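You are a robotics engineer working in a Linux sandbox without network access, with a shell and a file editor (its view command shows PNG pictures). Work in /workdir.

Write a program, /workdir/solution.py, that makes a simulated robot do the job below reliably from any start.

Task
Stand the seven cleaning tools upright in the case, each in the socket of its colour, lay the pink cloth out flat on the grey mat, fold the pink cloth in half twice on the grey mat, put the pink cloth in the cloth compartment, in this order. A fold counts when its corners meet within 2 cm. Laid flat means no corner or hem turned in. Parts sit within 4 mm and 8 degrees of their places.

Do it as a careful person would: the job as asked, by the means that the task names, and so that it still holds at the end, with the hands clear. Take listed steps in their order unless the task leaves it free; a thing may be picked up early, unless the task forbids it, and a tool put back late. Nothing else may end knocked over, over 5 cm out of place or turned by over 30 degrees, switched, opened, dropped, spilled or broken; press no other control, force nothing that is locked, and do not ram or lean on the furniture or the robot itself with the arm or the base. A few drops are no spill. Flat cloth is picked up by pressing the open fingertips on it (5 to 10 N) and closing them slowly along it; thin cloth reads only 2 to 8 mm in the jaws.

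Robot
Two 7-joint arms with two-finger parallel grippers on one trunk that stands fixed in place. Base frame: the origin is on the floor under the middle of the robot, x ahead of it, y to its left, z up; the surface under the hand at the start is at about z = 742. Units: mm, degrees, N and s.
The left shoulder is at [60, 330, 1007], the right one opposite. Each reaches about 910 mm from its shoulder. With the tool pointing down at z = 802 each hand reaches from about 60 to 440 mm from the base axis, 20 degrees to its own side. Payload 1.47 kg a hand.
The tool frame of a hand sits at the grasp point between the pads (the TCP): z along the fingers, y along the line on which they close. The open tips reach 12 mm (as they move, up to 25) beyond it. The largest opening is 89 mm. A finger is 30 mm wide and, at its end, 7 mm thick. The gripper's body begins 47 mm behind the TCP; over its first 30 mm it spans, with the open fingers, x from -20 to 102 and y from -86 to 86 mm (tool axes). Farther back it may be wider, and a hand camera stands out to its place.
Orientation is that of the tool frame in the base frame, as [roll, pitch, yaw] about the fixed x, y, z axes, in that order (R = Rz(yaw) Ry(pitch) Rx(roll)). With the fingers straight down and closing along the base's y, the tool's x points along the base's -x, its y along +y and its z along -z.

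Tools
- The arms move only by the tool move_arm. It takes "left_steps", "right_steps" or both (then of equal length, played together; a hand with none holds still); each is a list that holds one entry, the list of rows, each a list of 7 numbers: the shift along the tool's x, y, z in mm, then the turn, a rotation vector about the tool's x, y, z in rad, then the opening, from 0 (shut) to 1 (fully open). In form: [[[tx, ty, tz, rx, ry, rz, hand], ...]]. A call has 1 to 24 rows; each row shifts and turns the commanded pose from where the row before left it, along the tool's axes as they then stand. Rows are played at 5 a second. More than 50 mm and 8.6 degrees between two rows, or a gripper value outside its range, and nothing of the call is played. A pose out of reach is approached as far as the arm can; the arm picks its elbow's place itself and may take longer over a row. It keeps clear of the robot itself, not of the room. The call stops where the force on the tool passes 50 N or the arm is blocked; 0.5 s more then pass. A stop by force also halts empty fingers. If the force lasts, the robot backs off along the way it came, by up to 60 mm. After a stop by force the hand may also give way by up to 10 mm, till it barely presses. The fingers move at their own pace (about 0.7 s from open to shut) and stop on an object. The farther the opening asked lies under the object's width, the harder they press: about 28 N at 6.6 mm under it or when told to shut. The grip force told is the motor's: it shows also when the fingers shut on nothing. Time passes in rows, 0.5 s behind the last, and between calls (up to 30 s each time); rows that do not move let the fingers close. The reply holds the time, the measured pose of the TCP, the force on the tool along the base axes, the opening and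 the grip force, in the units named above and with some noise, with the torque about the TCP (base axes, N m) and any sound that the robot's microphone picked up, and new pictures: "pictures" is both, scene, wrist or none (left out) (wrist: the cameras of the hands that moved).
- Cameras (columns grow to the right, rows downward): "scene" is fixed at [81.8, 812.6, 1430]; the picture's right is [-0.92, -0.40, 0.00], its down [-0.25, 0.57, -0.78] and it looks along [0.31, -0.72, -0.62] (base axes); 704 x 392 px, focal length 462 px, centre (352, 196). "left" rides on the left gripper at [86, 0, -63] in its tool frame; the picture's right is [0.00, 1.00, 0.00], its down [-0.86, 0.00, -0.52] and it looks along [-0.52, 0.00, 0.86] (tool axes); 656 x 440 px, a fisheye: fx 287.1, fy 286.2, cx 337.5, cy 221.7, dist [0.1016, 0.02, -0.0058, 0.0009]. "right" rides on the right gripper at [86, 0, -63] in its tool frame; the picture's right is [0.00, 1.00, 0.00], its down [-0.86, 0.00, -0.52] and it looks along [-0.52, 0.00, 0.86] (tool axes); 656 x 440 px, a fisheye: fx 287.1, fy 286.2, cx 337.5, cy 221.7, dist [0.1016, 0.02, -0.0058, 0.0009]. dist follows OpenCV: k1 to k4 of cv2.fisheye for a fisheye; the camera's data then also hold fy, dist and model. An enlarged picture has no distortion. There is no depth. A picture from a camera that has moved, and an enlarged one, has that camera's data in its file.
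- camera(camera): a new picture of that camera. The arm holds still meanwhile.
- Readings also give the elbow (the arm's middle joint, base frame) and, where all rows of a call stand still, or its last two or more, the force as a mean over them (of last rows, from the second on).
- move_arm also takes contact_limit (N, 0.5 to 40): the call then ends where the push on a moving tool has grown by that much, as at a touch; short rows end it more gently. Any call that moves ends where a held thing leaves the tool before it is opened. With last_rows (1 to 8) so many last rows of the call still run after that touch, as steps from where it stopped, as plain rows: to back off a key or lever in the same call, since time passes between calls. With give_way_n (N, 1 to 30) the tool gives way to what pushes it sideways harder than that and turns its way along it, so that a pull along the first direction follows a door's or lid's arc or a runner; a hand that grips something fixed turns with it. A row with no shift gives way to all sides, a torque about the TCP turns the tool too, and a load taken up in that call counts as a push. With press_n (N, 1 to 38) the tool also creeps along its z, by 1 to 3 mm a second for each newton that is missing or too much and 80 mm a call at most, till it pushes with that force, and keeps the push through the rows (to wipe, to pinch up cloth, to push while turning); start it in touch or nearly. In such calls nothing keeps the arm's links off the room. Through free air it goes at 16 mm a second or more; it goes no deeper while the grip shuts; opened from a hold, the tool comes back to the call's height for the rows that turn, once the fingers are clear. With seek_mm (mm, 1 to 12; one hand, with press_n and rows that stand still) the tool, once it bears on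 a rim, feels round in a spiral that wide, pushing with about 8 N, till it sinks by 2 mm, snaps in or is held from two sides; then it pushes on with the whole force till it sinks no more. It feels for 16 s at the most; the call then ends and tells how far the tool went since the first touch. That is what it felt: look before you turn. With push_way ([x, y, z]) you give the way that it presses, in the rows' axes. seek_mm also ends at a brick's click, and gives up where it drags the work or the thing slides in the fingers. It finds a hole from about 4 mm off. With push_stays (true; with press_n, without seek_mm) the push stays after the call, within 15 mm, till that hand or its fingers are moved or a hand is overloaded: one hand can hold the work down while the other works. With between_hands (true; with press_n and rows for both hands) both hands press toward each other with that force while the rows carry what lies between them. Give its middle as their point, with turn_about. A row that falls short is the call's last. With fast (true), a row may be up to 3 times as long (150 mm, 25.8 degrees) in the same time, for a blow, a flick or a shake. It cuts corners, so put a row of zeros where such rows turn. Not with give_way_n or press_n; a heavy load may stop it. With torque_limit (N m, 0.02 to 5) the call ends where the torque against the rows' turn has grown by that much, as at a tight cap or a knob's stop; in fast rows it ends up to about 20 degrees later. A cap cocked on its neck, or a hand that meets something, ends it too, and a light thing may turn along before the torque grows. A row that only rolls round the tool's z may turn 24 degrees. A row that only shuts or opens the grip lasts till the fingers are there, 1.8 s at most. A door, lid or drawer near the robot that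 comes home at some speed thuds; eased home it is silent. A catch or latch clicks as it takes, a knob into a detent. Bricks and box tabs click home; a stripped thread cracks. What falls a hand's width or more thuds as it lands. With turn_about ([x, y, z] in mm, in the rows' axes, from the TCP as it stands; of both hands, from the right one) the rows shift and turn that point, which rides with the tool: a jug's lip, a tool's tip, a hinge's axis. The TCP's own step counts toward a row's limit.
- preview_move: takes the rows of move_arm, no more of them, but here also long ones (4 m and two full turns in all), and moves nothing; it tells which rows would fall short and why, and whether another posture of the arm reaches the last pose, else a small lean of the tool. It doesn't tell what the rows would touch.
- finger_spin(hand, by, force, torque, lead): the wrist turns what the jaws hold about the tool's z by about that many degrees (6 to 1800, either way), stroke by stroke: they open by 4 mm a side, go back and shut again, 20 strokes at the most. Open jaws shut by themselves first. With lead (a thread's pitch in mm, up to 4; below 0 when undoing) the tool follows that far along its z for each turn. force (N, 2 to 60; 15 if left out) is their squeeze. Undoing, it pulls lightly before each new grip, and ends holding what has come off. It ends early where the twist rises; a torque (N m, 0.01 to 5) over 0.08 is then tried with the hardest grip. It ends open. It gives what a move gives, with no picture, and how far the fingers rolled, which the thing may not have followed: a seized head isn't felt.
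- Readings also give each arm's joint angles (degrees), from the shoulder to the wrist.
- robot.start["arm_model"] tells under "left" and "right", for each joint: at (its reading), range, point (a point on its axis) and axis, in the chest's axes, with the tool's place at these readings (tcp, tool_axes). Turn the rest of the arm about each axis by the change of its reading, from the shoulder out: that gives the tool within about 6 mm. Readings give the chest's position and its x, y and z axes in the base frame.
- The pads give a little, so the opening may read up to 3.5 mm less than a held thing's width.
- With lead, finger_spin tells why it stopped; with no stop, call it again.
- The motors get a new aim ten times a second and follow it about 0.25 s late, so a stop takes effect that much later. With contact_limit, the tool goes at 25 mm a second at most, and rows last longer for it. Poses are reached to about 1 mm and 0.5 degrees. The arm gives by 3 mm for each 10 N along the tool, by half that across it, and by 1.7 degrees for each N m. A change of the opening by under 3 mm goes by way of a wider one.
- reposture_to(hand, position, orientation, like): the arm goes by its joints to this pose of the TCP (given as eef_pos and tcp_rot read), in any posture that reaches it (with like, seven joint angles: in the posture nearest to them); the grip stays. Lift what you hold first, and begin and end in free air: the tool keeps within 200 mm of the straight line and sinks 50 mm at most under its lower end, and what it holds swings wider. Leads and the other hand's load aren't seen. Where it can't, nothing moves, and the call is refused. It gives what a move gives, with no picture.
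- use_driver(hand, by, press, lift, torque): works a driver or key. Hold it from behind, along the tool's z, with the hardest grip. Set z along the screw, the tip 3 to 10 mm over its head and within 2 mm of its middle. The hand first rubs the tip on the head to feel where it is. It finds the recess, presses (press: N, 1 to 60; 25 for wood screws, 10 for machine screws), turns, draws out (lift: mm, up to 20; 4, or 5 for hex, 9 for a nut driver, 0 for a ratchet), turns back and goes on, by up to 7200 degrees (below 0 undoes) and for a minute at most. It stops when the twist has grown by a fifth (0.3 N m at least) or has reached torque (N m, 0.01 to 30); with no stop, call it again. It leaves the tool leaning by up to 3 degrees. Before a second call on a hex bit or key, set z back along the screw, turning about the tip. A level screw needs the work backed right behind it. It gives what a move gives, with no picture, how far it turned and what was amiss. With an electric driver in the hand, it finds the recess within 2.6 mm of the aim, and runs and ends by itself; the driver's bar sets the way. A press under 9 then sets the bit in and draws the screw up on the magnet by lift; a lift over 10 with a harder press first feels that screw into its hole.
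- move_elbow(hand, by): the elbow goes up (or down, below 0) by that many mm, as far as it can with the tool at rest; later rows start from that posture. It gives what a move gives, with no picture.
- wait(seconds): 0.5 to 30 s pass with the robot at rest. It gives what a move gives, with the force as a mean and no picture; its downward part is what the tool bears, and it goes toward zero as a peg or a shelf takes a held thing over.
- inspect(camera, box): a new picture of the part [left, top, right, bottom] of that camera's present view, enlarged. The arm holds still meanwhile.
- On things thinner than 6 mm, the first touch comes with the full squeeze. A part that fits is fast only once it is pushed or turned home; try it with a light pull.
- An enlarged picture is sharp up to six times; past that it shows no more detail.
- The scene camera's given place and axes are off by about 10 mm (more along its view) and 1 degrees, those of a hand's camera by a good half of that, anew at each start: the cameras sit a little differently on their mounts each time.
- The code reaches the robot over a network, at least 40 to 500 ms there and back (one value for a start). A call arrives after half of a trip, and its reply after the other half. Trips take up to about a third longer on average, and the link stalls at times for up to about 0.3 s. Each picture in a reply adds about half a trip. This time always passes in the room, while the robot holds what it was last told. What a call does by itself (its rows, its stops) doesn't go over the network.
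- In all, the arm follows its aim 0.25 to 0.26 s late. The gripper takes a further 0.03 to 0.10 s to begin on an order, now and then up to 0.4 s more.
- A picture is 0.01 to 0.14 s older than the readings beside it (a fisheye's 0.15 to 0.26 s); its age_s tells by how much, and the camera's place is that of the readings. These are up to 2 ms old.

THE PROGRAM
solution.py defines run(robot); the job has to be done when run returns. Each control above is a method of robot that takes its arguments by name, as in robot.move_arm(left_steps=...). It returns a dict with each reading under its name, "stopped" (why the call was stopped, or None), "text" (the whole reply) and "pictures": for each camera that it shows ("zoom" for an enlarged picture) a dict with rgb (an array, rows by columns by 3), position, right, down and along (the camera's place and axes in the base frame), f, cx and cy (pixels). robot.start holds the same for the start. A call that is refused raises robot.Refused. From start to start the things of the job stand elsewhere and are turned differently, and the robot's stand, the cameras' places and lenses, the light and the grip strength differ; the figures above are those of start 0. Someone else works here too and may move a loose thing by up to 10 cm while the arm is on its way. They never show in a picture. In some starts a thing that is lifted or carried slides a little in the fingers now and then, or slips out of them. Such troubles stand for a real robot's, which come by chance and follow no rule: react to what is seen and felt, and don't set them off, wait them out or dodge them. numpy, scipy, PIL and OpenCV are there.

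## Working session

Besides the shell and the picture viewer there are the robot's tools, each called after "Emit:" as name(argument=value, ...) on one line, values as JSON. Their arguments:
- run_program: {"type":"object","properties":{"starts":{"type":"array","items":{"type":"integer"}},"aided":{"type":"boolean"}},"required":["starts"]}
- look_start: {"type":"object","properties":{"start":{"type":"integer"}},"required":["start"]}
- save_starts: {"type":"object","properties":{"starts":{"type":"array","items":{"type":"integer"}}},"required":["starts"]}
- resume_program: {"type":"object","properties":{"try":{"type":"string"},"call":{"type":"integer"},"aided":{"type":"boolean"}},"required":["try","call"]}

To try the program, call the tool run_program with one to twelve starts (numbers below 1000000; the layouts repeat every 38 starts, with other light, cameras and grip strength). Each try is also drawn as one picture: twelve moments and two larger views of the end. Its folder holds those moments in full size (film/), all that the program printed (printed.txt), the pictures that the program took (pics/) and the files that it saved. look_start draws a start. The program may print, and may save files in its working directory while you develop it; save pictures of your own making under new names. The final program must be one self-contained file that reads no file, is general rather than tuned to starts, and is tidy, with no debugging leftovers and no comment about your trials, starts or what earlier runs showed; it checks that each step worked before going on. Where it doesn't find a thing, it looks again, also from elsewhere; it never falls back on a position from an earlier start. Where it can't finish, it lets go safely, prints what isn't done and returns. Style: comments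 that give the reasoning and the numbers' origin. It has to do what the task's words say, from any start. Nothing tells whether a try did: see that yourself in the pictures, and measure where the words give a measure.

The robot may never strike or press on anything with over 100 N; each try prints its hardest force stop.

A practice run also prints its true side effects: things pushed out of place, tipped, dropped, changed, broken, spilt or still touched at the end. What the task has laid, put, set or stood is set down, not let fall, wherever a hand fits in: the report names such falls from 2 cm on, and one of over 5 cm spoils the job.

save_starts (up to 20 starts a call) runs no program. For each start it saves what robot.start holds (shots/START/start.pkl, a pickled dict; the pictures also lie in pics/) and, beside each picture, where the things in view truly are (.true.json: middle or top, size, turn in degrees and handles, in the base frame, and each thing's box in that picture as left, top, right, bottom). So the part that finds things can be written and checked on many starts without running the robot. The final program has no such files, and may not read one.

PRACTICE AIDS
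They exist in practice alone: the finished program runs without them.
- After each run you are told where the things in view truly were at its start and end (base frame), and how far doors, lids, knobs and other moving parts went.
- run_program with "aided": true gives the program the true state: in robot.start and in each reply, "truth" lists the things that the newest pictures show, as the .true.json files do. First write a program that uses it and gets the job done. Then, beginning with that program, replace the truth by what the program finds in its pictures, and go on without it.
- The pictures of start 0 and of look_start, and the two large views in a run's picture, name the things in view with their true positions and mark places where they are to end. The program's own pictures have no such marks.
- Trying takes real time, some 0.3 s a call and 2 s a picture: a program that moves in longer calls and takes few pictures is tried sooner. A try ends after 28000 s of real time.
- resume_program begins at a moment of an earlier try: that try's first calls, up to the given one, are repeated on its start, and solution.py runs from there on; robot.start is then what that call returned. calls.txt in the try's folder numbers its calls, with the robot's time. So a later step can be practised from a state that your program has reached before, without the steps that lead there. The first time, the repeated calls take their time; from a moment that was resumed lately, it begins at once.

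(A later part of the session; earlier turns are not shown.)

```bash
cd /workdir; python3 w/mont.py 3 520 runs/097_start161/b0374.png runs/097_start161/c0374.png runs/097_start161/o0372.png; cat src/10_base.py | sed -n 1,252p
```

```text
"""Packs the cleaning kit: seven tools into their sockets, then the cloth, spread and folded.

Everything is found with the two hand cameras, which are first calibrated on the case's
coloured rings. Every step is a loop of look, act, look again, so a thing that was moved or
that slipped is simply found anew. Lengths are in mm and angles in degrees, in the base frame.
"""
import itertools
from contextlib import suppress
from dataclasses import dataclass, replace
from functools import cached_property, lru_cache

import cv2
import numpy as np
from scipy.ndimage import gaussian_filter1d, map_coordinates, maximum_filter1d
from scipy.optimize import least_squares
from scipy.spatial import cKDTree
from scipy.spatial.transform import Rotation

# ------------------------------------------------------------------------------------------
# The workplace and the things (sizes as measured; their places are always looked for)
# ------------------------------------------------------------------------------------------
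TABLE_Z = 740.0
MAT_Z = 742.0
MAT_SIZE = np.array([380.0, 360.0])
TABLE_FROM_MAT = np.array([[-210.0, -192.0], [320.0, 650.0]])     # its corners; a wall is behind
CASE_SIZE = np.array([298.0, 188.0])
CASE_TOP = 770.0
CASE_FLOOR = 746.0
COMPARTMENT_AT = np.array([55.0, 0.0])     # in the case's axes, x along its length
COMPARTMENT_SIZE = 180.0
RING_WIDTH = 4.0
SOCKET_PLAY = 1.0                   # a socket's radius exceeds its tool's by this much
CLOTH_SIZE = 275.0                  # as it lies; it stretches to 280
HALF = CLOTH_SIZE / 2
CLOTH_HUE = 335.0
UP = np.array([0.0, 0.0, 1.0])


@dataclass(frozen=True)
class Kind:
    """A cleaning tool: a coloured cylinder with a neutral top, and the socket it belongs in."""
    name: str
    hue: float          # of body and ring, in white light
    socket: tuple       # in the case's axes
    radius: float
    rims: tuple         # (radius, height) of each edge round it, from the top of the body up

    @property
    def body(self):
        return self.rims[0][1]

    @property
    def height(self):
        return self.rims[-1][1]

    @property
    def shoulder(self):
        """The height up to which it has its full width."""
        return max(height for radius, height in self.rims if radius >= self.radius)


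KINDS = (       # in packing order: those held lowest go first, while there is most room
    Kind("green gel pot", 129, (-69, 23), 18, ((18.3, 44), (18.3, 54.5), (16.8, 56))),
    Kind("purple dropper bottle", 268, (-122, -62), 13, ((13, 52), (7, 58.5), (7, 68), (2.5, 79))),
    Kind("yellow keyboard brush", 42, (-69, 69), 10, ((10, 58), (8.2, 66), (8, 86))),
    Kind("blue screen spray", 222, (-122, 62), 16, ((16, 74), (8, 82), (6, 86), (6, 96), (5, 97))),
    Kind("teal lens pen", 181, (-69, -69), 9.5, ((9.8, 64), (9.8, 74.5), (8.3, 76))),
    Kind("orange swab tube", 19, (-69, -26), 12, ((12.3, 72), (12.3, 82.5), (10.8, 84))),
    Kind("red air duster", 2, (-122, 0), 17, ((17, 82), (8, 90), (6, 94), (6, 104), (5, 105))),
)


class Setback(Exception):
    """A step did not go as planned; its caller makes things safe, looks and tries again."""


class FellShort(Setback):
    """An arm could not get to its pose, or was held off by the other one."""


class NoRoom(Setback):
    """No way to do a step has both room and reach; nothing has moved yet."""


class Astray(Setback):
    """The cloth has to be brought back to the middle of the mat."""


class Slipped(Setback):
    """What a hand held has left it."""


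# ------------------------------------------------------------------------------------------
# Geometry
# ------------------------------------------------------------------------------------------
def toward(angle):
    """The level unit vector (or vectors) with that bearing."""
    angle = np.radians(angle)
    return np.stack([np.cos(angle), np.sin(angle)], axis=-1)


def bearing(vector):
    return float(np.degrees(np.arctan2(vector[1], vector[0])))


def wrap(angle, middle=0.0, period=360.0):
    """The equivalent angle nearest to middle."""
    return (angle - middle + period / 2) % period - period / 2 + middle


def length(vectors):
    return np.linalg.norm(vectors, axis=-1)


def unit(vectors):
    return vectors / np.maximum(np.linalg.norm(vectors, axis=-1, keepdims=True), 1e-9)


def at_height(points, z):
    points = np.asarray(points, float)[..., :2]
    return np.concatenate([points, np.full(points.shape[:-1] + (1,), float(z))], axis=-1)


def swing(lean):
    """The rotation that swings what hangs down out along a level vector, by its length in degrees."""
    return Rotation.from_rotvec([lean[1], -lean[0], 0], degrees=True)


def outside(*excess):
    """The distance from a box or cylinder, given by how much a point exceeds each extent."""
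    excess = np.array(excess)
    return np.linalg.norm(np.maximum(excess, 0), axis=0) + np.minimum(excess.max(axis=0), 0)


@dataclass(frozen=True)
class Frame:
    """Where something lies on the table and how it is turned."""
    middle: np.ndarray
    turn: float

    def to_base(self, local):
        return self.middle + np.asarray(local) @ toward([self.turn, self.turn + 90])

    def to_local(self, points):
        return (np.asarray(points)[..., :2] - self.middle) @ toward([self.turn, self.turn + 90]).T

    def corners(self, size):
        return self.to_base(np.array([[-1, -1], [1, -1], [1, 1], [-1, 1]]) * size / 2)


@dataclass(frozen=True)
class Pose:
    """A hand's pose. From straight down, with its camera on the side that yaw points to, the
    fingers swing out by lean. Unlike roll, pitch and yaw these numbers blend smoothly, and yaw
    tells which way the wrist turns."""
    tcp: np.ndarray
    yaw: float
    lean: np.ndarray = (0.0, 0.0)

    @cached_property
    def axes(self):
        return (swing(self.lean) * Rotation.from_euler("xz", [180, self.yaw], degrees=True)).as_matrix()

    @classmethod
    def with_axes(cls, tcp, axes, rough_yaw):
        lean = np.degrees(np.arccos(np.clip(-axes[2, 2], -1, 1))) * toward(bearing(axes[:, 2]))
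        return cls(tcp, wrap(bearing(swing(-lean).apply(axes[:, 0])), rough_yaw), lean)

    @classmethod
    def putting(cls, local, point, yaw, lean=(0.0, 0.0)):
        """The pose that puts a point given in the tool's axes on a point in the room."""
        return cls(point - cls(point, yaw, lean).axes @ local, yaw, lean)

    def __add__(self, shift):
        return Pose(self.tcp + shift, self.yaw, self.lean)

    def moved_with(self, start, end):
        """The same pose on a thing that has moved from one frame on the table to another."""
        turn = Frame(np.zeros(2), end.turn - start.turn)
        return Pose(at_height(end.to_base(start.to_local(self.tcp)), self.tcp[2]),
                    self.yaw + turn.turn, turn.to_base(self.lean))

    def to_base(self, local):
        return self.tcp + np.asarray(local) @ self.axes.T

    def to_local(self, points):
        return (points - self.tcp) @ self.axes


# ------------------------------------------------------------------------------------------
# Pictures
# ------------------------------------------------------------------------------------------
class View:
    """A picture with its camera, corrected by mount (a shift and a turn in the camera's axes)
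    and by white (the colour in which it shows a neutral surface)."""

    def __init__(self, picture, mount, white=1.0):
        self.picture, self.white = picture, white
        given = np.array([picture["right"], picture["down"], picture["along"]])
        self.position = picture["position"] + mount[:3] @ given
        self.axes = Rotation.from_rotvec(mount[3:] @ given, degrees=True).apply(given)
        self.focal = np.array([picture["f"], picture.get("fy", picture["f"])])
        self.centre = np.array([picture["cx"], picture["cy"]]) - 0.75       # as array indices
        self.size = np.array(picture["rgb"].shape[1::-1])

    @cached_property
    def rgb(self):
        return (np.asarray(self.picture["rgb"]) / self.white).astype(np.float32)

    def _image_radius(self, angle):
        if self.picture.get("model") != "fisheye":
            return np.tan(np.minimum(angle, 1.5))
        return angle * np.polyval([*self.picture["dist"][::-1], 1.0], angle ** 2)

    def project(self, points):
        seen = (np.asarray(points) - self.position) @ self.axes.T
        angle = np.arctan2(length(seen[..., :2]), seen[..., 2])
        return self.centre + self.focal * unit(seen[..., :2]) * self._image_radius(angle)[..., None]

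    def on_level(self, pixels, z):
        """Where the rays of these pixels meet the level z."""
        offset = (pixels - self.centre) / self.focal
        angles = np.linspace(0, 1.5, 1500)
        angle = np.interp(length(offset), self._image_radius(angles), angles)[..., None]
        rays = np.concatenate([unit(offset) * np.sin(angle), np.cos(angle)], axis=-1) @ self.axes
        return self.position + rays * (z - self.position[2]) / rays[..., 2:]

    def shows(self, points):
        pixels = self.project(points)
        return np.all((pixels >= 0) & (pixels <= self.size - 1), axis=-1)

    def sample(self, image, points):
        """A one-channel image's values where these points appear (0 outside the picture)."""
        pixels = self.project(points)
        return map_coordinates(image, [pixels[..., 1], pixels[..., 0]], order=1)

    def resample(self, image, grid):
        """The image as it falls on a grid of points, such as that of level_grid."""
        pixels = self.project(grid).astype(np.float32)
        return cv2.remap(image, pixels[..., 0], pixels[..., 1], cv2.INTER_LINEAR)


def level_grid(middle, half, z, pitch):
    """A square of points round middle; x grows with the column and y with the row."""
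    steps = np.arange(-half, half + pitch / 2, pitch)
    return at_height(np.stack(np.meshgrid(steps, steps), axis=-1) + middle[:2], z)


def peak(image):
    return np.unravel_index(np.argmax(image), image.shape)
```

View /workdir/w/a.png

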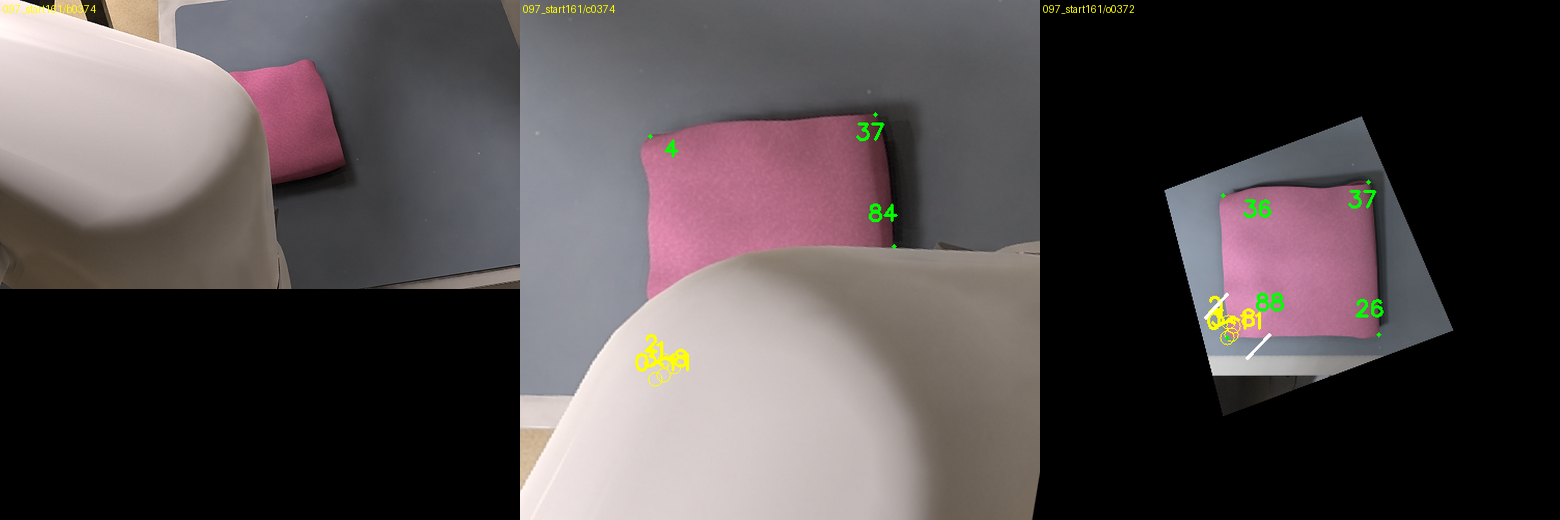

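```bash
cd /workdir; cat w/fe.py; for n in 077 081 087 094 097; do python3 w/fe.py $n | cut -c1-230; done
```

```text
import sys,re,glob,numpy as np,itertools
for d in sorted(sum([glob.glob(f'/workdir/runs/{a}_*') for a in sys.argv[1:]],[])):
    out='';on=False
    for l in open(d+'/log.txt'):
        t=l.split('] ',1)[-1].strip()
        if t.startswith('fold ['): on=True; out+='\n'+d.split('/')[-1].replace('start','')+' '+re.search(r'\[[-\d, ]+\]',t[6:]).group().replace(' ','')
        if not on: continue
        if t.startswith('pinched'): out+=' g'+t.split()[2]
        if t.startswith(('ONCE','FOLDED')):
            C=np.array(eval(re.search(r'\[\[.*\]\]',t).group()))
            P=[(a,b) if a[2]>=b[2] else (b,a) for a,b in itertools.combinations(C,2) if np.linalg.norm(a-b)<120]
            if t[0]=='O': out+=' o%s'%t.split()[2]
            elif len(P)<=2: out+=' F1:%s '%t.split()[2]+''.join(str((a-b).tolist()).replace(' ','') for a,b in sorted(P,key=lambda p:-p[0][1]))
            else:
                C=C[np.argsort(C[:,2],kind='stable')]; out+=' F2:%s '%t.split()[2]+str((C[1:]-C[0]).tolist()).replace(' ','')
        if t.startswith('folded?'):
            a=[np.array(x.split(),float) for x in re.findall(r'\[(.*?)\]',t)]; out+=' s%s m%d'%(str(np.sort(a[0]).round().astype(int).tolist()).replace(' ',''),a[1].max())
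        if t.startswith(('stow ','anchor')): on=False
    print(out,end='')
print()

077_40 [12,12] g4.0 g3.9 o3 o3 F1:3 [1,-2,2][1,2,2] s[124,127,275,276] m5 F2:7 [[0,-1,2],[6,-2,3],[6,-1,5]] s[127,129,139,139] m3
077_41 [12,12] g3.0 g2.4 o10 o12 F1:12 [0,-5,2][11,-3,4] s[125,130,277,277] m9 F2:13 [[0,-3,2],[-5,-8,7],[7,-3,10]] s[130,135,138,141] m6
077_43 [12,12] g3.2 g2.7 o8 o10 F1:10 [-3,-3,0][5,3,9] s[126,127,269,274] m8 F2:11 [[3,4,1],[-2,-2,8],[-3,0,10]] s[130,130,138,140] m2
077_55 [11,11] g8.6 g3.2 o20 o20 F1:20 [17,-6,10][-2,2,2] s[124,144,269,279] m8
077_58 [12,12] g3.8 g4.2 o7 o7 F1:7 [-2,0,7][-5,-2,3] s[126,127,279,284] m7 F2:7 [[-4,-2,5],[-1,4,6],[2,-1,7]] s[127,128,139,144] m3
077_60 [12,12] g3.4 g3.5 o5 o5 F1:6 [0,3,5][3,4,4] s[126,126,273,279] m4 F2:8 [[0,2,1],[-1,0,6],[-2,1,8]] s[129,130,138,140] m2
077_71 [12,12] g2.3 g3.2 o12 o11 F1:17 [3,4,1][-3,1,17] s[125,142,272,274] m7 F2:17 [[-3,-3,0],[2,-1,2],[7,-1,14]] s[137,137,141,143] m5
077_74 [12,12] g2.6 g2.2 o21 o19 F1:19 [4,8,0][-11,-15,7] s[139,139,272,287] m9 F2:16 [[-2,-3,0],[0,3,1],[8,-10,8]] s[139,142,142,144] m4

081_38 [12,12] g2.3 g4.2 o14 o14 F1:14 [3,-9,11][2,-6,6] s[133,141,274,274] m9 F2:19 [[2,-7,10],[7,4,11],[6,-3,18]] s[137,139,144,144] m4
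081_39 [12,12] g3.4 g2.8 o4 o5 F1:5 [2,-1,2][3,1,5] s[123,143,271,277] m12
081_42 [12,12] g3.2 g3.2 o11 o12 F1:12 [-3,-1,6][5,6,10] s[126,126,275,279] m3 F2:12 [[-3,0,2],[-2,-8,3],[-4,-4,11]] s[127,129,139,140] m3
081_44 [12,12] g4.6 g3.4 o10 o11 F1:11 [-9,-7,0][1,5,9] s[124,126,276,277] m8 F2:15 [[9,11,0],[0,0,7],[0,4,11]] s[128,132,137,146] m6
081_46 [12,12] g3.2 g3.1 o10 o11 F1:12 [3,2,4][9,8,1] s[125,127,270,273] m5 F2:11 [[2,2,4],[5,-8,7],[2,-3,8]] s[127,130,138,140] m2
081_51 [12,12] g2.9 g3.6 o21 o20 F1:21 [0,9,2][-12,8,16] s[126,132,275,280] m10 F2:21 [[-2,-21,1],[-4,-9,2],[6,-3,8]] s[129,130,141,147] m6
081_55 [12,12] g9.5 g3.7 o27 o28 F1:27 [24,2,13][-1,4,6] s[126,136,266,287] m11 F2:24 [[22,4,11],[6,1,12],[6,1,15]] s[139,141,143,143] m4
081_60 [12,12] g3.1 g3.3 o7 o7 F1:8 [0,6,5][1,6,6] s[124,126,273,278] m4 F2:16 [[-1,5,6],[-3,-1,14],[-2,3,16]] s[129,132,139,142] m2
081_73 [12,12] g3.1 g3.0 o10 o13 F1:13 [4,-7,2][-13,-1,1] s[126,128,270,280] m8 F2:14 [[-2,-2,2],[4,-4,2],[9,2,10]] s[128,132,133,147] m5

087_45 [11,11] g3.0 g2.8 o11 o13 F1:13 [-2,-5,0][-10,3,9] s[129,141,270,277] m8 F2:12 [[1,7,0],[-7,0,6],[4,2,11]] s[127,131,141,146] m10
087_64 [12,12] g3.2 g3.1 o8 o11 F1:10 [0,-5,5][10,-4,1] s[126,126,271,286] m8 s[96,129,143,169] m31
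087_66 [12,12] g3.3 g3.7 o4 o6 F1:9 [1,0,1][3,-5,8] s[125,127,274,276] m7 F2:11 [[0,0,2],[1,-2,9],[-2,-5,10]] s[128,128,139,140] m3
087_67 [11,11] g2.1 g3.4 o11 o11 F1:11 [1,-5,10][4,1,2] s[124,143,272,277] m8 F2:11 [[5,-4,8],[8,-2,8],[2,-3,8]] s[138,140,140,143] m2
087_68 [12,12] g3.0 g3.8 o16 o21 F1:22 [5,-2,8][5,-4,22] s[125,127,275,278] m4 F2:18 [[4,-2,2],[3,-4,5],[3,-6,17]] s[120,139,140,140] m3
087_69 [11,11] g2.4 g2.4 o25 o27 F1:26 [0,1,10][6,3,26] s[140,140,276,280] m3 F2:13 [[1,4,1],[2,3,3],[-2,2,13]] s[140,142,142,144] m4
087_72 [12,12] g3.3 g3.2 o6 o7 F1:9 [3,-1,2][5,0,8] s[125,126,274,278] m8 F2:10 [[2,0,2],[4,-1,5],[2,0,10]] s[124,129,136,141] m2
087_75 [12,12] g2.3 g2.6 o12 o14 F1:15 [-2,5,0][5,-1,15] s[138,140,271,282] m5 F2:21 [[6,20,0],[8,10,4],[4,4,14]] s[137,140,142,160] m6
087_88 [12,12] g3.1 g2.3 o5 o4 F1:4 [3,1,3][1,0,3] s[121,144,266,270] m10 F2:18 [[2,0,2],[-7,-3,10],[-10,-8,14]] s[137,139,140,141] m4
087_91 [12,11] g2.9 g3.5 o9 o11 F1:11 [1,0,2][4,10,5] s[123,127,273,277] m6 F2:18 [[0,-1,2],[7,-2,10],[10,-11,11]] s[126,128,138,140] m2
087_94 [12,12] g2.8 g4.5 o9 o8 F1:8 [2,1,8][-2,2,3] s[125,126,273,282] m5 F2:12 [[2,1,9],[1,-3,11],[2,-3,12]] s[125,127,139,141] m2

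094_152 [12,12] g3.3 g3.1 o24 o19 F1:21 [-2,10,2][-3,18,12] s[126,135,278,280] m14 F2:22 [[1,13,1],[-1,0,9],[7,15,15]] s[136,137,143,145] m7
094_153 [12,12] g3.2 g2.9 o8 o16 F1:20 [4,1,1][8,1,19] s[125,126,276,276] m5 F2:9 [[4,1,1],[4,6,2],[6,7,2]] s[124,129,142,143] m3
094_155 [12,12] g3.1 g3.0 o3 o5 F1:6 [1,-1,2][3,4,4] s[127,128,274,275] m9 F2:6 [[1,0,2],[4,0,5],[2,-3,5]] s[124,130,138,140] m2
094_157 [12,12] g3.2 g3.9 o5 o7 F1:6 [2,-1,2][2,2,6] s[126,126,273,279] m6 F2:7 [[2,0,2],[-1,-4,4],[-2,-4,6]] s[128,129,138,141] m4
094_160 [12,12] g3.2 g3.6 o8 o11 F1:15 [3,0,4][8,1,13] s[125,126,276,277] m5 F2:8 [[2,0,4],[4,0,5],[7,0,5]] s[126,128,139,141] m2
094_163 [11,12] g3.5 g2.8 o7 o13 F1:13 [1,1,1][1,-5,13] s[124,126,269,277] m7 F2:21 [[2,4,0],[1,-2,6],[-1,-8,18]] s[128,130,138,144] m5
094_165 [12,12] g3.1 g3.2 o10 o11 F1:11 [1,0,1][-2,1,11] s[126,128,276,281] m4 s[126,128,276,281] m4 F2:10 [[-2,-2,1],[-2,1,1],[1,1,10]] s[128,128,142,142] m3
094_168 [11,11] g3.4 g2.2 o43 o44 F1:43 [-3,8,10][39,7,17] s[125,162,258,283] m7
094_171 [12,12] g3.1 g3.1 o8 o8 F1:8 [-6,-4,4][1,-2,2] s[125,132,276,277] m5 F2:11 [[-8,-2,3],[-5,-5,4],[-5,-8,6]] s[129,133,139,140] m3
094_178 [11,11] g3.9 g3.2 o7 o8 F1:7 [2,0,7][-4,3,2] s[125,128,271,280] m7 F2:13 [[2,0,8],[-4,-7,10],[-1,-8,11]] s[128,132,139,142] m4
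094_183 [12,12] g8.9 g3.4 o21 o19 F1:19 [17,9,3][3,-10,3] s[125,145,273,277] m7 F2:21 [[19,8,4],[18,7,5],[16,-5,8]] s[135,141,143,143] m7
094_188 [12,12] g3.3 g2.7 o8 o11 F1:8 [0,2,1][5,3,6] s[124,136,274,274] m6 F2:7 [[0,2,1],[0,-2,5],[-3,2,6]] s[128,128,142,143] m10

097_154 [11,11] g3.1 g2.9 o4 o5 F1:5 [0,-2,2][4,1,3] s[124,128,275,279] m7 F2:9 [[0,-2,2],[6,-1,7],[3,-2,9]] s[127,128,138,142] m2
097_156 [12,12] g3.2 g3.2 o11 o12 F1:12 [-1,-1,5][6,5,10] s[125,127,277,277] m4 F2:6 [[5,2,2],[-1,0,4],[1,2,6]] s[123,130,138,140] m2
097_158 [12,12] g3.1 g3.3 o5 o7 F1:8 [-2,-2,1][2,3,8] s[123,128,270,280] m5 F2:12 [[-1,1,2],[10,4,4],[7,5,9]] s[126,132,139,142] m5
097_161 [11,11] g3.1 g7.3 o9 o10 F1:10 [-4,-5,0][5,5,8] s[125,139,274,274] m9 F2:14 [[4,5,0],[-4,1,7],[-6,4,10]] s[136,141,141,142] m6
097_170 [11,11] g2.6 g2.6 o31 o32 F1:32 [-29,-14,2][-5,6,9] s[134,153,274,278] m8
097_170 [12,12] g3.3 g3.4 o6 o6 F1:5 [-3,-2,4][-2,-1,2] s[124,126,275,279] m2 F2:7 [[-1,0,4],[1,4,5],[1,-2,7]] s[125,128,139,143] m2
097_172 [12,12] g10.7 g3.1 o22 o22 F1:22 [-14,-15,8][-5,7,5] s[125,144,278,283] m11 F2:24 [[-4,-13,8],[-14,-16,10],[1,3,10]] s[137,138,140,147] m12
097_175 [12,12] g3.1 g4.0 o12 o12 F1:12 [-10,-7,0][4,12,2] s[125,126,279,279] m9 F2:12 [[8,9,0],[3,7,1],[2,-2,2]] s[125,133,137,144] m4
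097_180 [12,12] g4.1 g4.5 o5 o6 F1:9 [2,-4,2][0,-6,7] s[125,126,276,278] m7 F2:17 [[3,16,0],[8,14,6],[7,8,12]] s[127,128,139,154] m4
097_180 [11,11] g4.5 g2.8 o7 o6 F1:6 [-4,5,0][-5,2,1] s[121,139,272,280] m4 F2:11 [[-2,-4,0],[4,6,1],[8,1,3]] s[137,139,140,140] m7
097_184 [12,12] g3.1 g3.4 o8 o9 F1:9 [1,1,1][4,4,8] s[125,125,272,279] m6 F2:6 [[1,2,1],[5,2,3],[2,4,4]] s[125,128,139,142] m2
097_186 [11,11] g3.2 g10.5 o18 o18 F1:18 [-6,-10,0][-12,9,11] s[126,143,275,275] m8 F2:18 [[6,10,0],[-9,0,1],[6,10,3]] s[135,136,138,145] m11
```

```bash
cd /workdir; for s in 097_start206 094_start168; do echo == $s; grep -v '  \. ' runs/$s/log.txt | grep -E '\] (anchor|PRINT|flat\?|apex|end |taut|pull|fold)' | cut -c1-130 | sed 's/np.float64//g'; done; ls runs/097_start206/o*.png | wc -l; python3 w/mont.py 6 300 $(ls runs/097_start206/o*.png | head -24)
```

```text
== 097_start206
[222 341s] flat? 0.24 [122.2 169.2 182.7  89.5] [ 3.  22.5 11.8 11.9]
[236 356s] anchor right 1 [ 672.2 -221.5]
[282 485s] taut 300.0 272.03
[290 498s] apex 1 0.94 197.42 [183.5 241.5] 0.06
[290 498s] apex -1 0.94 197.42 [183.5 241.5] 0.06
[297 512s] flat? 0.55 [253.4 274.3 100.  247.3] [ 8.9 24.   8.6  7.6]
[310 525s] anchor right 1 [ 574.4 -382.8]
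[334 580s] PRINT Setback: stopped in row 4 (left hand): the held thing left the tool; the commanded pose is now the measured one
[348 611s] flat? 0.28 [154.3 279.8 118.  129.4] [14.1 11.2 32.9  2.9]
[361 626s] anchor right 1 [ 719.5 -257. ]
[395 731s] PRINT Setback: the second hand found no place on the cloth
[408 755s] flat? 0.35 [ 85.  237.8 179.1 198.2] [ 8.7  3.8 10.9 24. ]
[421 770s] end [ 528.7 -398.6] [ 759.5 -279.9] ((0.8320674982068635), (0.5208491756335505)) 0.42
[421 770s] end [ 541.1 -401.8] [ 759.5 -279.9] ((0.9468130808917833), (0.5208491756335505)) 0.4
[421 770s] anchor right 1 [ 636.5 -184.2]
[448 842s] taut 300.0 323.43
[456 856s] apex 1 7.25 194.42 [188.5 107.5] 0.2
[456 856s] apex -1 7.25 194.42 [188.5 107.5] 0.07
[467 883s] taut 245.0 188.89
[478 905s] flat? 0.58 [218.7 190.7 223.1 191.2] [ 9.7 24.4  8.1 16.6]
[492 920s] anchor right 1 [ 647.6 -135.9]
[537 1045s] taut 300.0 294.74
[546 1060s] apex -1 6.35 198.22 [217.  44.] 0.09
[553 1073s] flat? 0.44 [237.4 371.1 161.1  92.4] [ 0.1 16.8 21.7  1.6]
== 094_start168
[61 115s] PRINT Setback: the green gel pot is no longer where it was
[246 442s] flat? 0.24 [122.1 170.1 181.4  89.4] [ 3.6 22.7 11.8 11.3]
[260 463s] anchor right 1 [ 671.9 -222. ]
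[289 545s] taut 300.0 294.02
[297 560s] apex 1 0.48 196.46 [196.5 162. ] 0.31
[297 560s] apex -1 0.48 196.46 [196.5 162. ] 0.05
[309 593s] taut 245.0 177.31
[320 617s] flat? 0.73 [220.1 233.9 255.3 229.2] [0.6 0.2 6.5 2.2]
[320 617s] pull 180 110.0 80 [-10]
[333 640s] flat? 0.88 [273.6 243.3 281.6 243.7] [ 6.8 30.   7.   0.5]
[333 640s] pull 270 75.63 115.78 [-10]
[346 666s] flat? 0.96 [248.5 276.1 279.2 280.7] [ 1.2 11.9  9.6  6.8]
[346 666s] pull 360 35.0 115.34 [10, -10]
[363 698s] flat? 1.01 [273.8 272.7 280.1 278.6] [ 1.2 10.6  4.8  0.7]
[363 698s] fold [-88.  -76.5] 0 1 [11, 11] 30.0
[396 779s] folded? 1 [162.4 258.1 124.8 283.3] [7.7 6.6 0.6 6.3]
[396 779s] flat? 0.51 [162.4 258.1 124.8 283.3] [7.7 6.6 0.6 6.3]
[409 796s] end [ 556.5 -192.7] [ 558.1 -474.5] ((0.11318428478675134), (0.1873741542120279)) 0.82
[409 796s] end [ 704.7 -456.7] [ 678.2 -187.3] ((0.17169413110130763), (0.11936062330763386)) 1.8
[409 796s] anchor right 1 [ 633.3 -189.3]
[443 901s] PRINT Setback: the second hand found no place on the cloth
[456 930s] flat? 0.43 [156.  284.6 142.2 171.1] [18.4  3.1  0.5 24.7]
25
```

View /workdir/w/a.png

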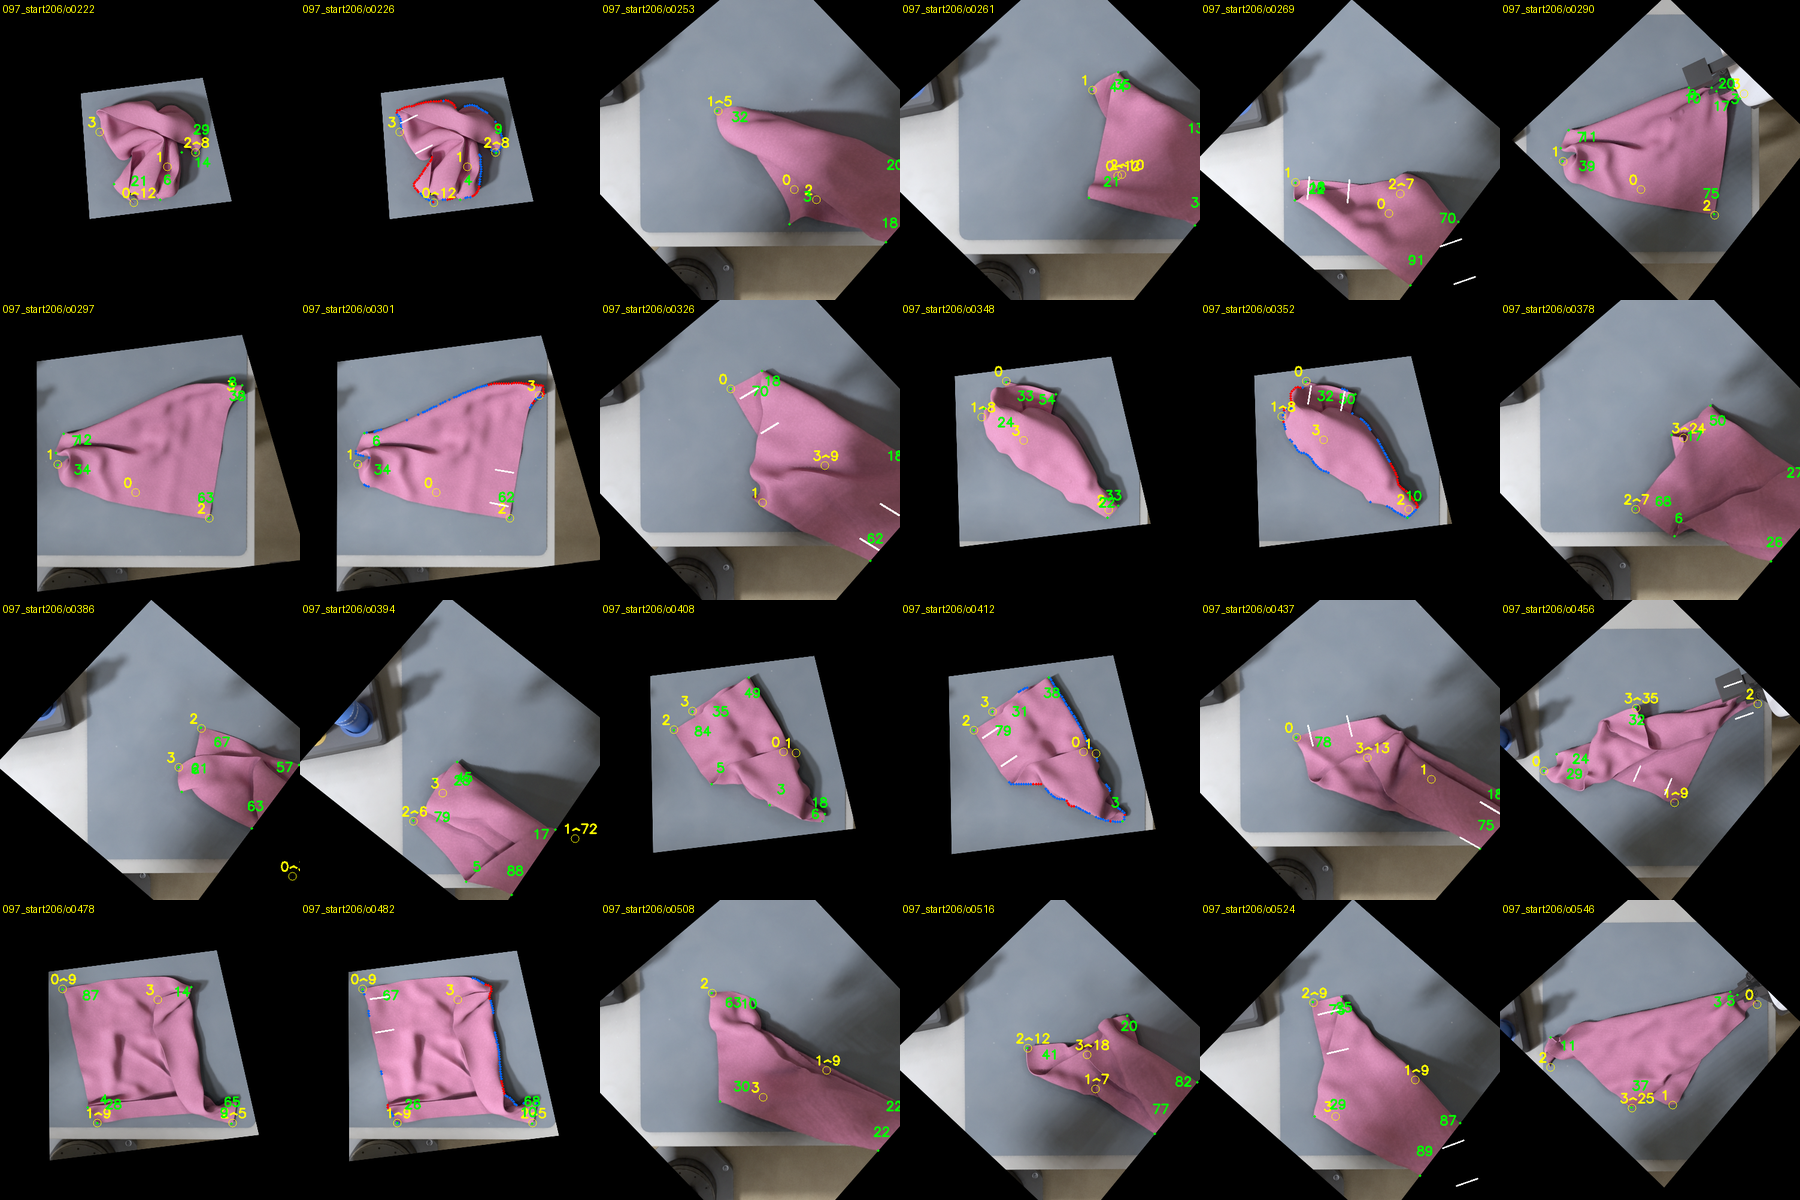

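```bash
cd /workdir; grep -h anchor runs/081_start54/log.txt | cut -c1-60; for s in 097_start164; do echo == $s; grep -v '  \. ' runs/$s/log.txt | grep -E '\] (anchor|PRINT|flat\?|apex|end |taut|pull|fold|ear)' | cut -c1-130 | sed 's/np.float64//g'; done; ls runs/097_start164/o*.png | wc -l; python3 w/mont.py 6 300 $(ls runs/097_start164/o*.png | head -30)
```

```text
[237 356s] anchor right 1 [ 672.1 -222.7]
[269 408s] anchor right 1 [ 617.  -152.3]
[327 535s] anchor right 1 [ 552.4 -272. ]
[369 614s] anchor right 1 [ 634.1 -391.7]
[427 748s] anchor right 1 [ 711.5 -239.2]
== 097_start164
[220 387s] flat? 0.24 [168.5 192.  156.8  54.8] [ 9.  14.6 27.7  3.1]
[233 404s] anchor right 1 [522.3 -48.2]
[260 484s] taut 300.0 250.18
[270 502s] apex 1 0.51 193.48 [172.5 115. ] 0.05
[270 502s] apex -1 0.51 193.48 [172.5 115. ] 0.03
[270 502s] apex 1 0.51 242.25 [142.5  56. ] 0.54
[270 502s] apex -1 0.51 242.25 [142.5  56. ] 0.35
[282 534s] taut 245.0 185.52
[292 557s] flat? 0.54 [235.5 134.9 231.3 205.7] [14.8  6.4  0.9 12.2]
[305 575s] anchor right 1 [510.3 -67.6]
[332 646s] taut 300.0 296.74
[341 663s] apex 1 1.06 174.77 [150.  258.5] 0.06
[341 663s] apex -1 1.06 174.77 [150.  258.5] 0.17
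[352 694s] taut 245.0 182.27
[362 717s] flat? 0.72 [263.9 233.5 227.4 213.2] [12.2  9.2  6.2  2.1]
[362 717s] pull 180 99.38 80 [10, -10]
[379 751s] flat? 0.85 [278.4 237.9 275.9 229.6] [0.9 6.6 0.8 4.1]
[379 751s] pull 270 60.0 112.96 [10, -12]
[396 790s] flat? 0.87 [274.5 238.5 278.9 236.5] [1.2 8.5 0.1 2.3]
[396 790s] pull 360 60.0 80 [10, -10]
[413 822s] flat? 0.84 [264.  231.6 280.7 235.7] [2.  9.5 0.4 2.7]
[413 822s] pull 450 62.25 90.42 [20, -15]
[430 859s] flat? 0.87 [271.  231.2 271.8 252.4] [4.8 1.2 1.5 3.7]
[430 859s] pull 540 60.0 80 [9, -10]
[447 894s] flat? 0.86 [267.1 235.2 280.  240.6] [5.6 0.6 1.5 3.7]
[447 894s] pull 630 45.0 114.98 [10, -11]
[464 928s] flat? 0.88 [273.7 238.2 280.4 242.2] [6.8 2.7 8.  2.5]
[477 945s] end [ 402.  -223.7] [ 682.1 -220.6] ((0.006069399969475357), (0.28377522298514085)) 0.49
[477 945s] end [670.6  13.8] [404.1  12.4] ((0.19494323816277434), (0.09999833566701291)) 0.9
[491 982s] taut 247.85 250.62
[502 1006s] flat? 0.86 [233.2 276.2 237.4 276.4] [1.3 1.7 5.  3.2]
17
```

View /workdir/w/a.png

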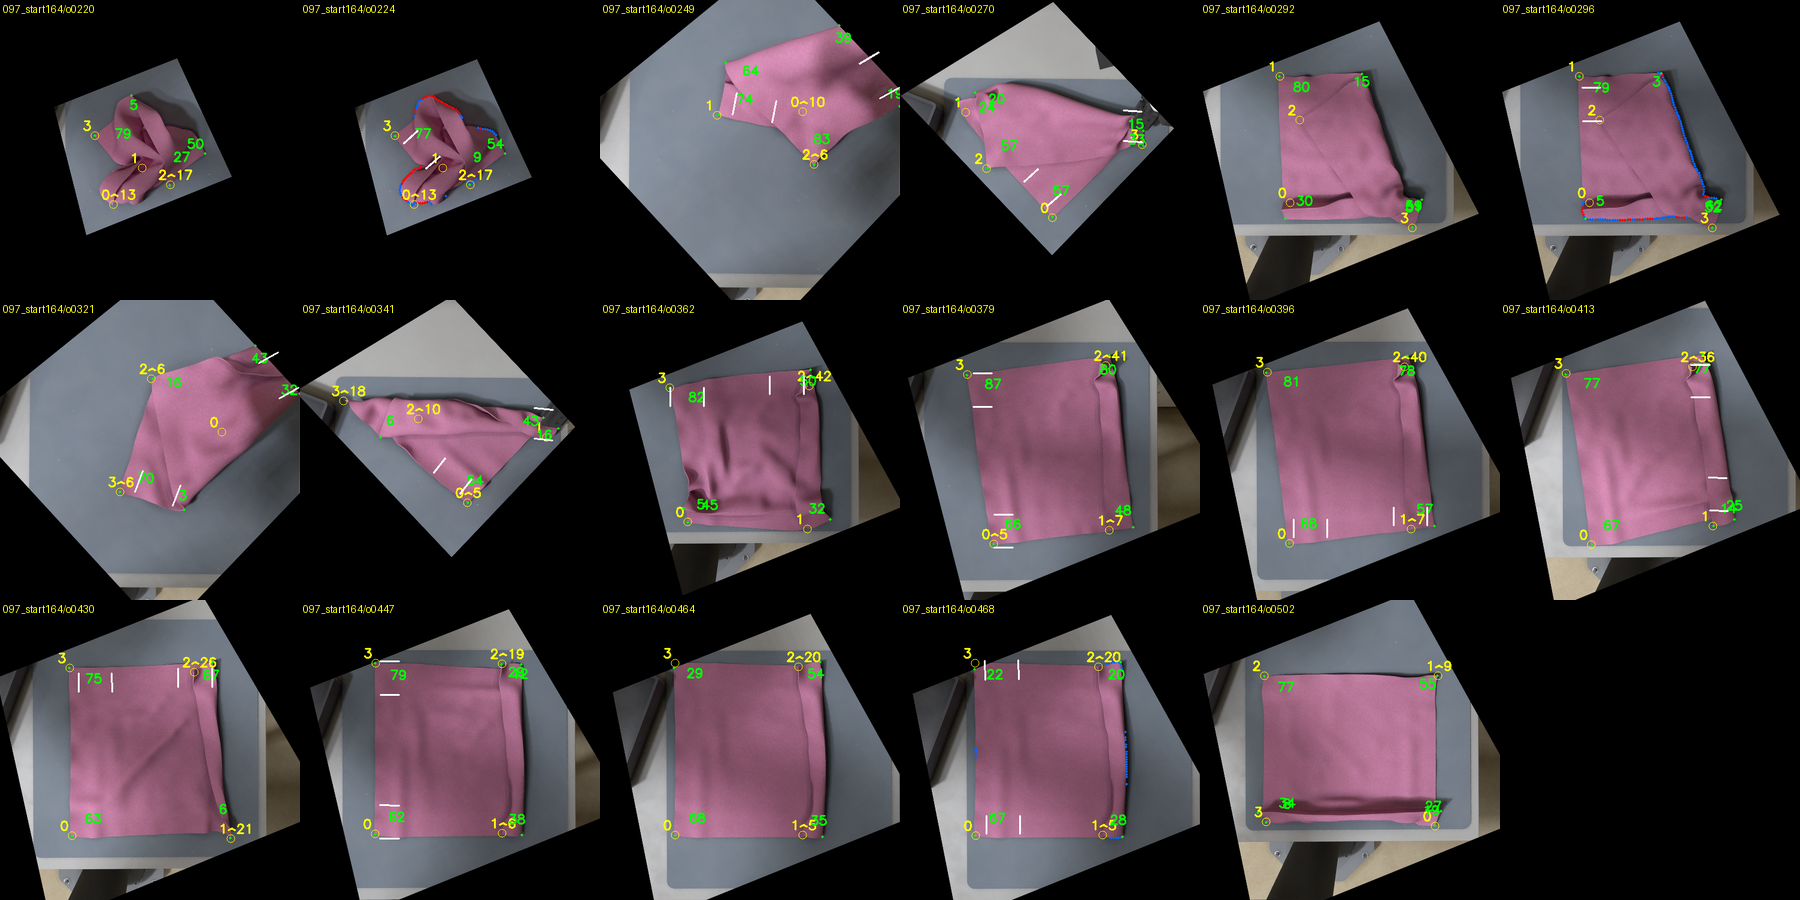

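```bash
cd /workdir; for d in runs/081_* runs/087_* runs/094_* runs/097_*; do echo -n "${d#runs/} "; grep -v '  \. ' $d/log.txt | grep -E '\] (anchor|flat\?|pull|fold |ear|end )' | awk '{k=$3; if(k=="flat?") printf "%d ", $4*100; else if (k=="anchor") printf "A%s%s ", substr($4,1,1), $5; else if(k=="pull") printf "p"; else if (k=="end") {if(l!="end") printf "E"} else printf "%s ", k; l=k}'; echo; done | sed 's/start//'; grep -n -B6 -A4 '^\[217 ' runs/097_start184/log.txt | cut -c1-260
```

```text
081_38 23 Ar1 34 Ar-1 56 Ar1 75 p96 p96 p100 ear ear 100 ear 100 ear 100 fold 
081_39 28 Ar1 68 p83 p90 p93 p93 p102 p102 fold 48 EAl-1 64 
081_42 25 Al1 73 p101 p101 fold 
081_44 25 Ar1 77 p100 p101 fold 28 Ar-1 
081_46 28 Ar1 73 p97 p102 fold 
081_51 32 Ar-1 83 p100 ear 101 p101 p102 p102 p101 p101 ear 101 ear 102 fold 
081_54 24 Ar1 18 Ar1 28 Ar1 22 Ar1 41 Ar1 
081_55 27 Ar-1 84 p102 p102 fold 
081_57 
081_60 26 Ar1 79 p101 p101 fold 
081_65 27 Ar1 49 Ar1 46 EAr1 67 
081_73 26 Ar1 77 p99 p101 fold 
087_130 24 Ar1 50 Ar1 41 Ar1 41 Ar1 73 
087_45 33 Ar1 79 p99 p102 fold 
087_64 25 Ar-1 85 p102 fold 22 Ar1 32 Ar1 35 Ar1 54 
087_66 31 Ar1 81 p101 p101 fold 
087_67 27 Ar-1 62 p73 p74 p75 p77 p76 p77 E81 p102 fold 
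087_68 27 Ar1 80 p101 fold 
087_69 26 Ar1 62 p69 p75 p84 p86 p87 p93 E35 EAr-1 82 p102 fold 
087_72 26 Ar1 82 p102 p102 fold 
087_75 27 Ar-1 34 Ar1 47 Ar-1 45 EAr1 77 p100 fold 27 
087_88 24 Ar1 67 p89 p97 p98 p97 p100 fold 
087_91 26 Ar1 76 p98 p102 ear 102 ear 102 fold 
087_94 26 Ar-1 81 p100 p101 fold 
094_152 23 Ar1 72 p81 p83 p82 p84 p82 p83 E85 p99 p99 p100 fold 
094_153 28 Ar1 71 p98 p101 fold 
094_155 28 Ar1 84 p103 fold 
094_157 28 Ar1 78 p102 p103 fold 
094_160 28 Ar1 73 p99 p102 fold 
094_163 28 Ar1 77 p99 fold 
094_165 32 Ar-1 87 p100 ear 101 p101 p103 p102 p102 p102 ear 102 ear 102 fold 
094_168 24 Ar1 73 p88 p96 p101 fold 51 EAr1 43 
094_171 26 Ar1 34 Ar1 78 p100 p101 fold 
094_178 25 Ar-1 80 p102 fold 
094_183 26 Ar1 55 E79 p98 p98 p98 p101 fold 52 
094_188 28 Ar1 65 p87 p101 fold 
097_154 30 Ar1 80 p102 p102 fold 
097_156 25 Al1 78 p99 p101 fold 
097_158 25 Ar1 73 p98 p101 fold 
097_161 26 Ar1 75 p97 p102 fold 22 Al-1 24 Ar1 31 
097_164 24 Ar1 54 Ar1 72 p85 p87 p84 p87 p86 p88 E86 
097_170 26 Ar-1 85 p101 p102 fold 52 EAr1 82 p102 fold 
097_172 24 Ar-1 60 EAl-1 84 p102 fold 
097_175 26 Ar1 76 p99 p102 fold 
097_180 31 Ar1 83 p102 fold 24 Ar1 84 p102 fold 
097_184 26 Ar1 77 p100 p101 fold 
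097_186 26 Ar1 79 p101 p101 fold 20 Al-1 23 Ar1 32 Ar1 
097_206 24 Ar1 55 Ar1 28 Ar1 35 EAr1 57 Ar1 44 
210-[211 288s]   refit orange swab tube [2.9 9.  0. ] [0.7 1.1 0. ]LYING[-0.7 -0.7  0. ]
211-[212 290s]   . e_arm 2  1r L [426.1 552.1 803.3] F[-0.2 -0.4  0.6] g33.5/0 J[-35  27   2 108   3  73   6]  
212-[213 291s]   . e_arm 1  1r L [425.1 552.3 800.3] F[-0.3 -0.7 -0.5] g33.5/0 J[-35  27   2 109   3  72   7]  
213-[214 293s]   . e_arm 8 {'contact_limit': 4} 2r L [424.5 552.4 771.7] F[-0.2 -0.7 -0.4] g33.5/0 J[-37  30   4 109   2  69   7]  
214-[215 295s]   . e_arm 4  2r L [424.6 552.5 771.7] F[ 0.6 -0.2  1.1] g23.7/28 J[-37  30   4 109   2  69   7]  
215-[216 296s]   . e_arm 2  1r L [425.5 551.5 824. ] F[-0.6 -0.4  0.1] g23.7/27 J[-37  25   4 108   2  76   7]  
216:[217 301s]   . e_arm 21  7r L [399.7 550.5 765.1] F[-1.  -1.4  4.8] g23.7/27 J[ -65   22    6  146   94   59 -167]  stopped in row 21 (left hand): the force on the tool passed its limit at 50 N (the readings are from after the
217:[217 301s] PRINT Setback: stopped in row 21 (left hand): the force on the tool passed its limit at 50 N (the readings are from after the stop); the commanded pose is now the measured one
218-[218 303s]   . e_arm 3  1r L [401.5 549.  823.8] F[-0.3  0.9  0.7] g23.7/27 J[ -64    9    6  150   90   59 -157]  
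219-[219 307s]   . e_arm 19  4r L [423.  551.8 797.2] F[-0.3 -0.7 -0.1] g23.7/27 J[-39  27   6 109   2  72   7]  
220-[220 310s]   . e_arm 18 {'contact_limit': 3} 3r L [423.5 553.3 773.5] F[-0.9 -0.3 -0.2] g23.7/28 J[-38  30   5 109   1  69   7]  stopped in row 14 (left hand): the force on the tool changed by as much as was asked; the commanded pose now l
221-[221 312s]   . e_arm 3  1r L [423.5 553.3 773.5] F[-0.3  0.7 -0.6] g33.8/0 J[-38  30   5 109   1  69   7]  
```

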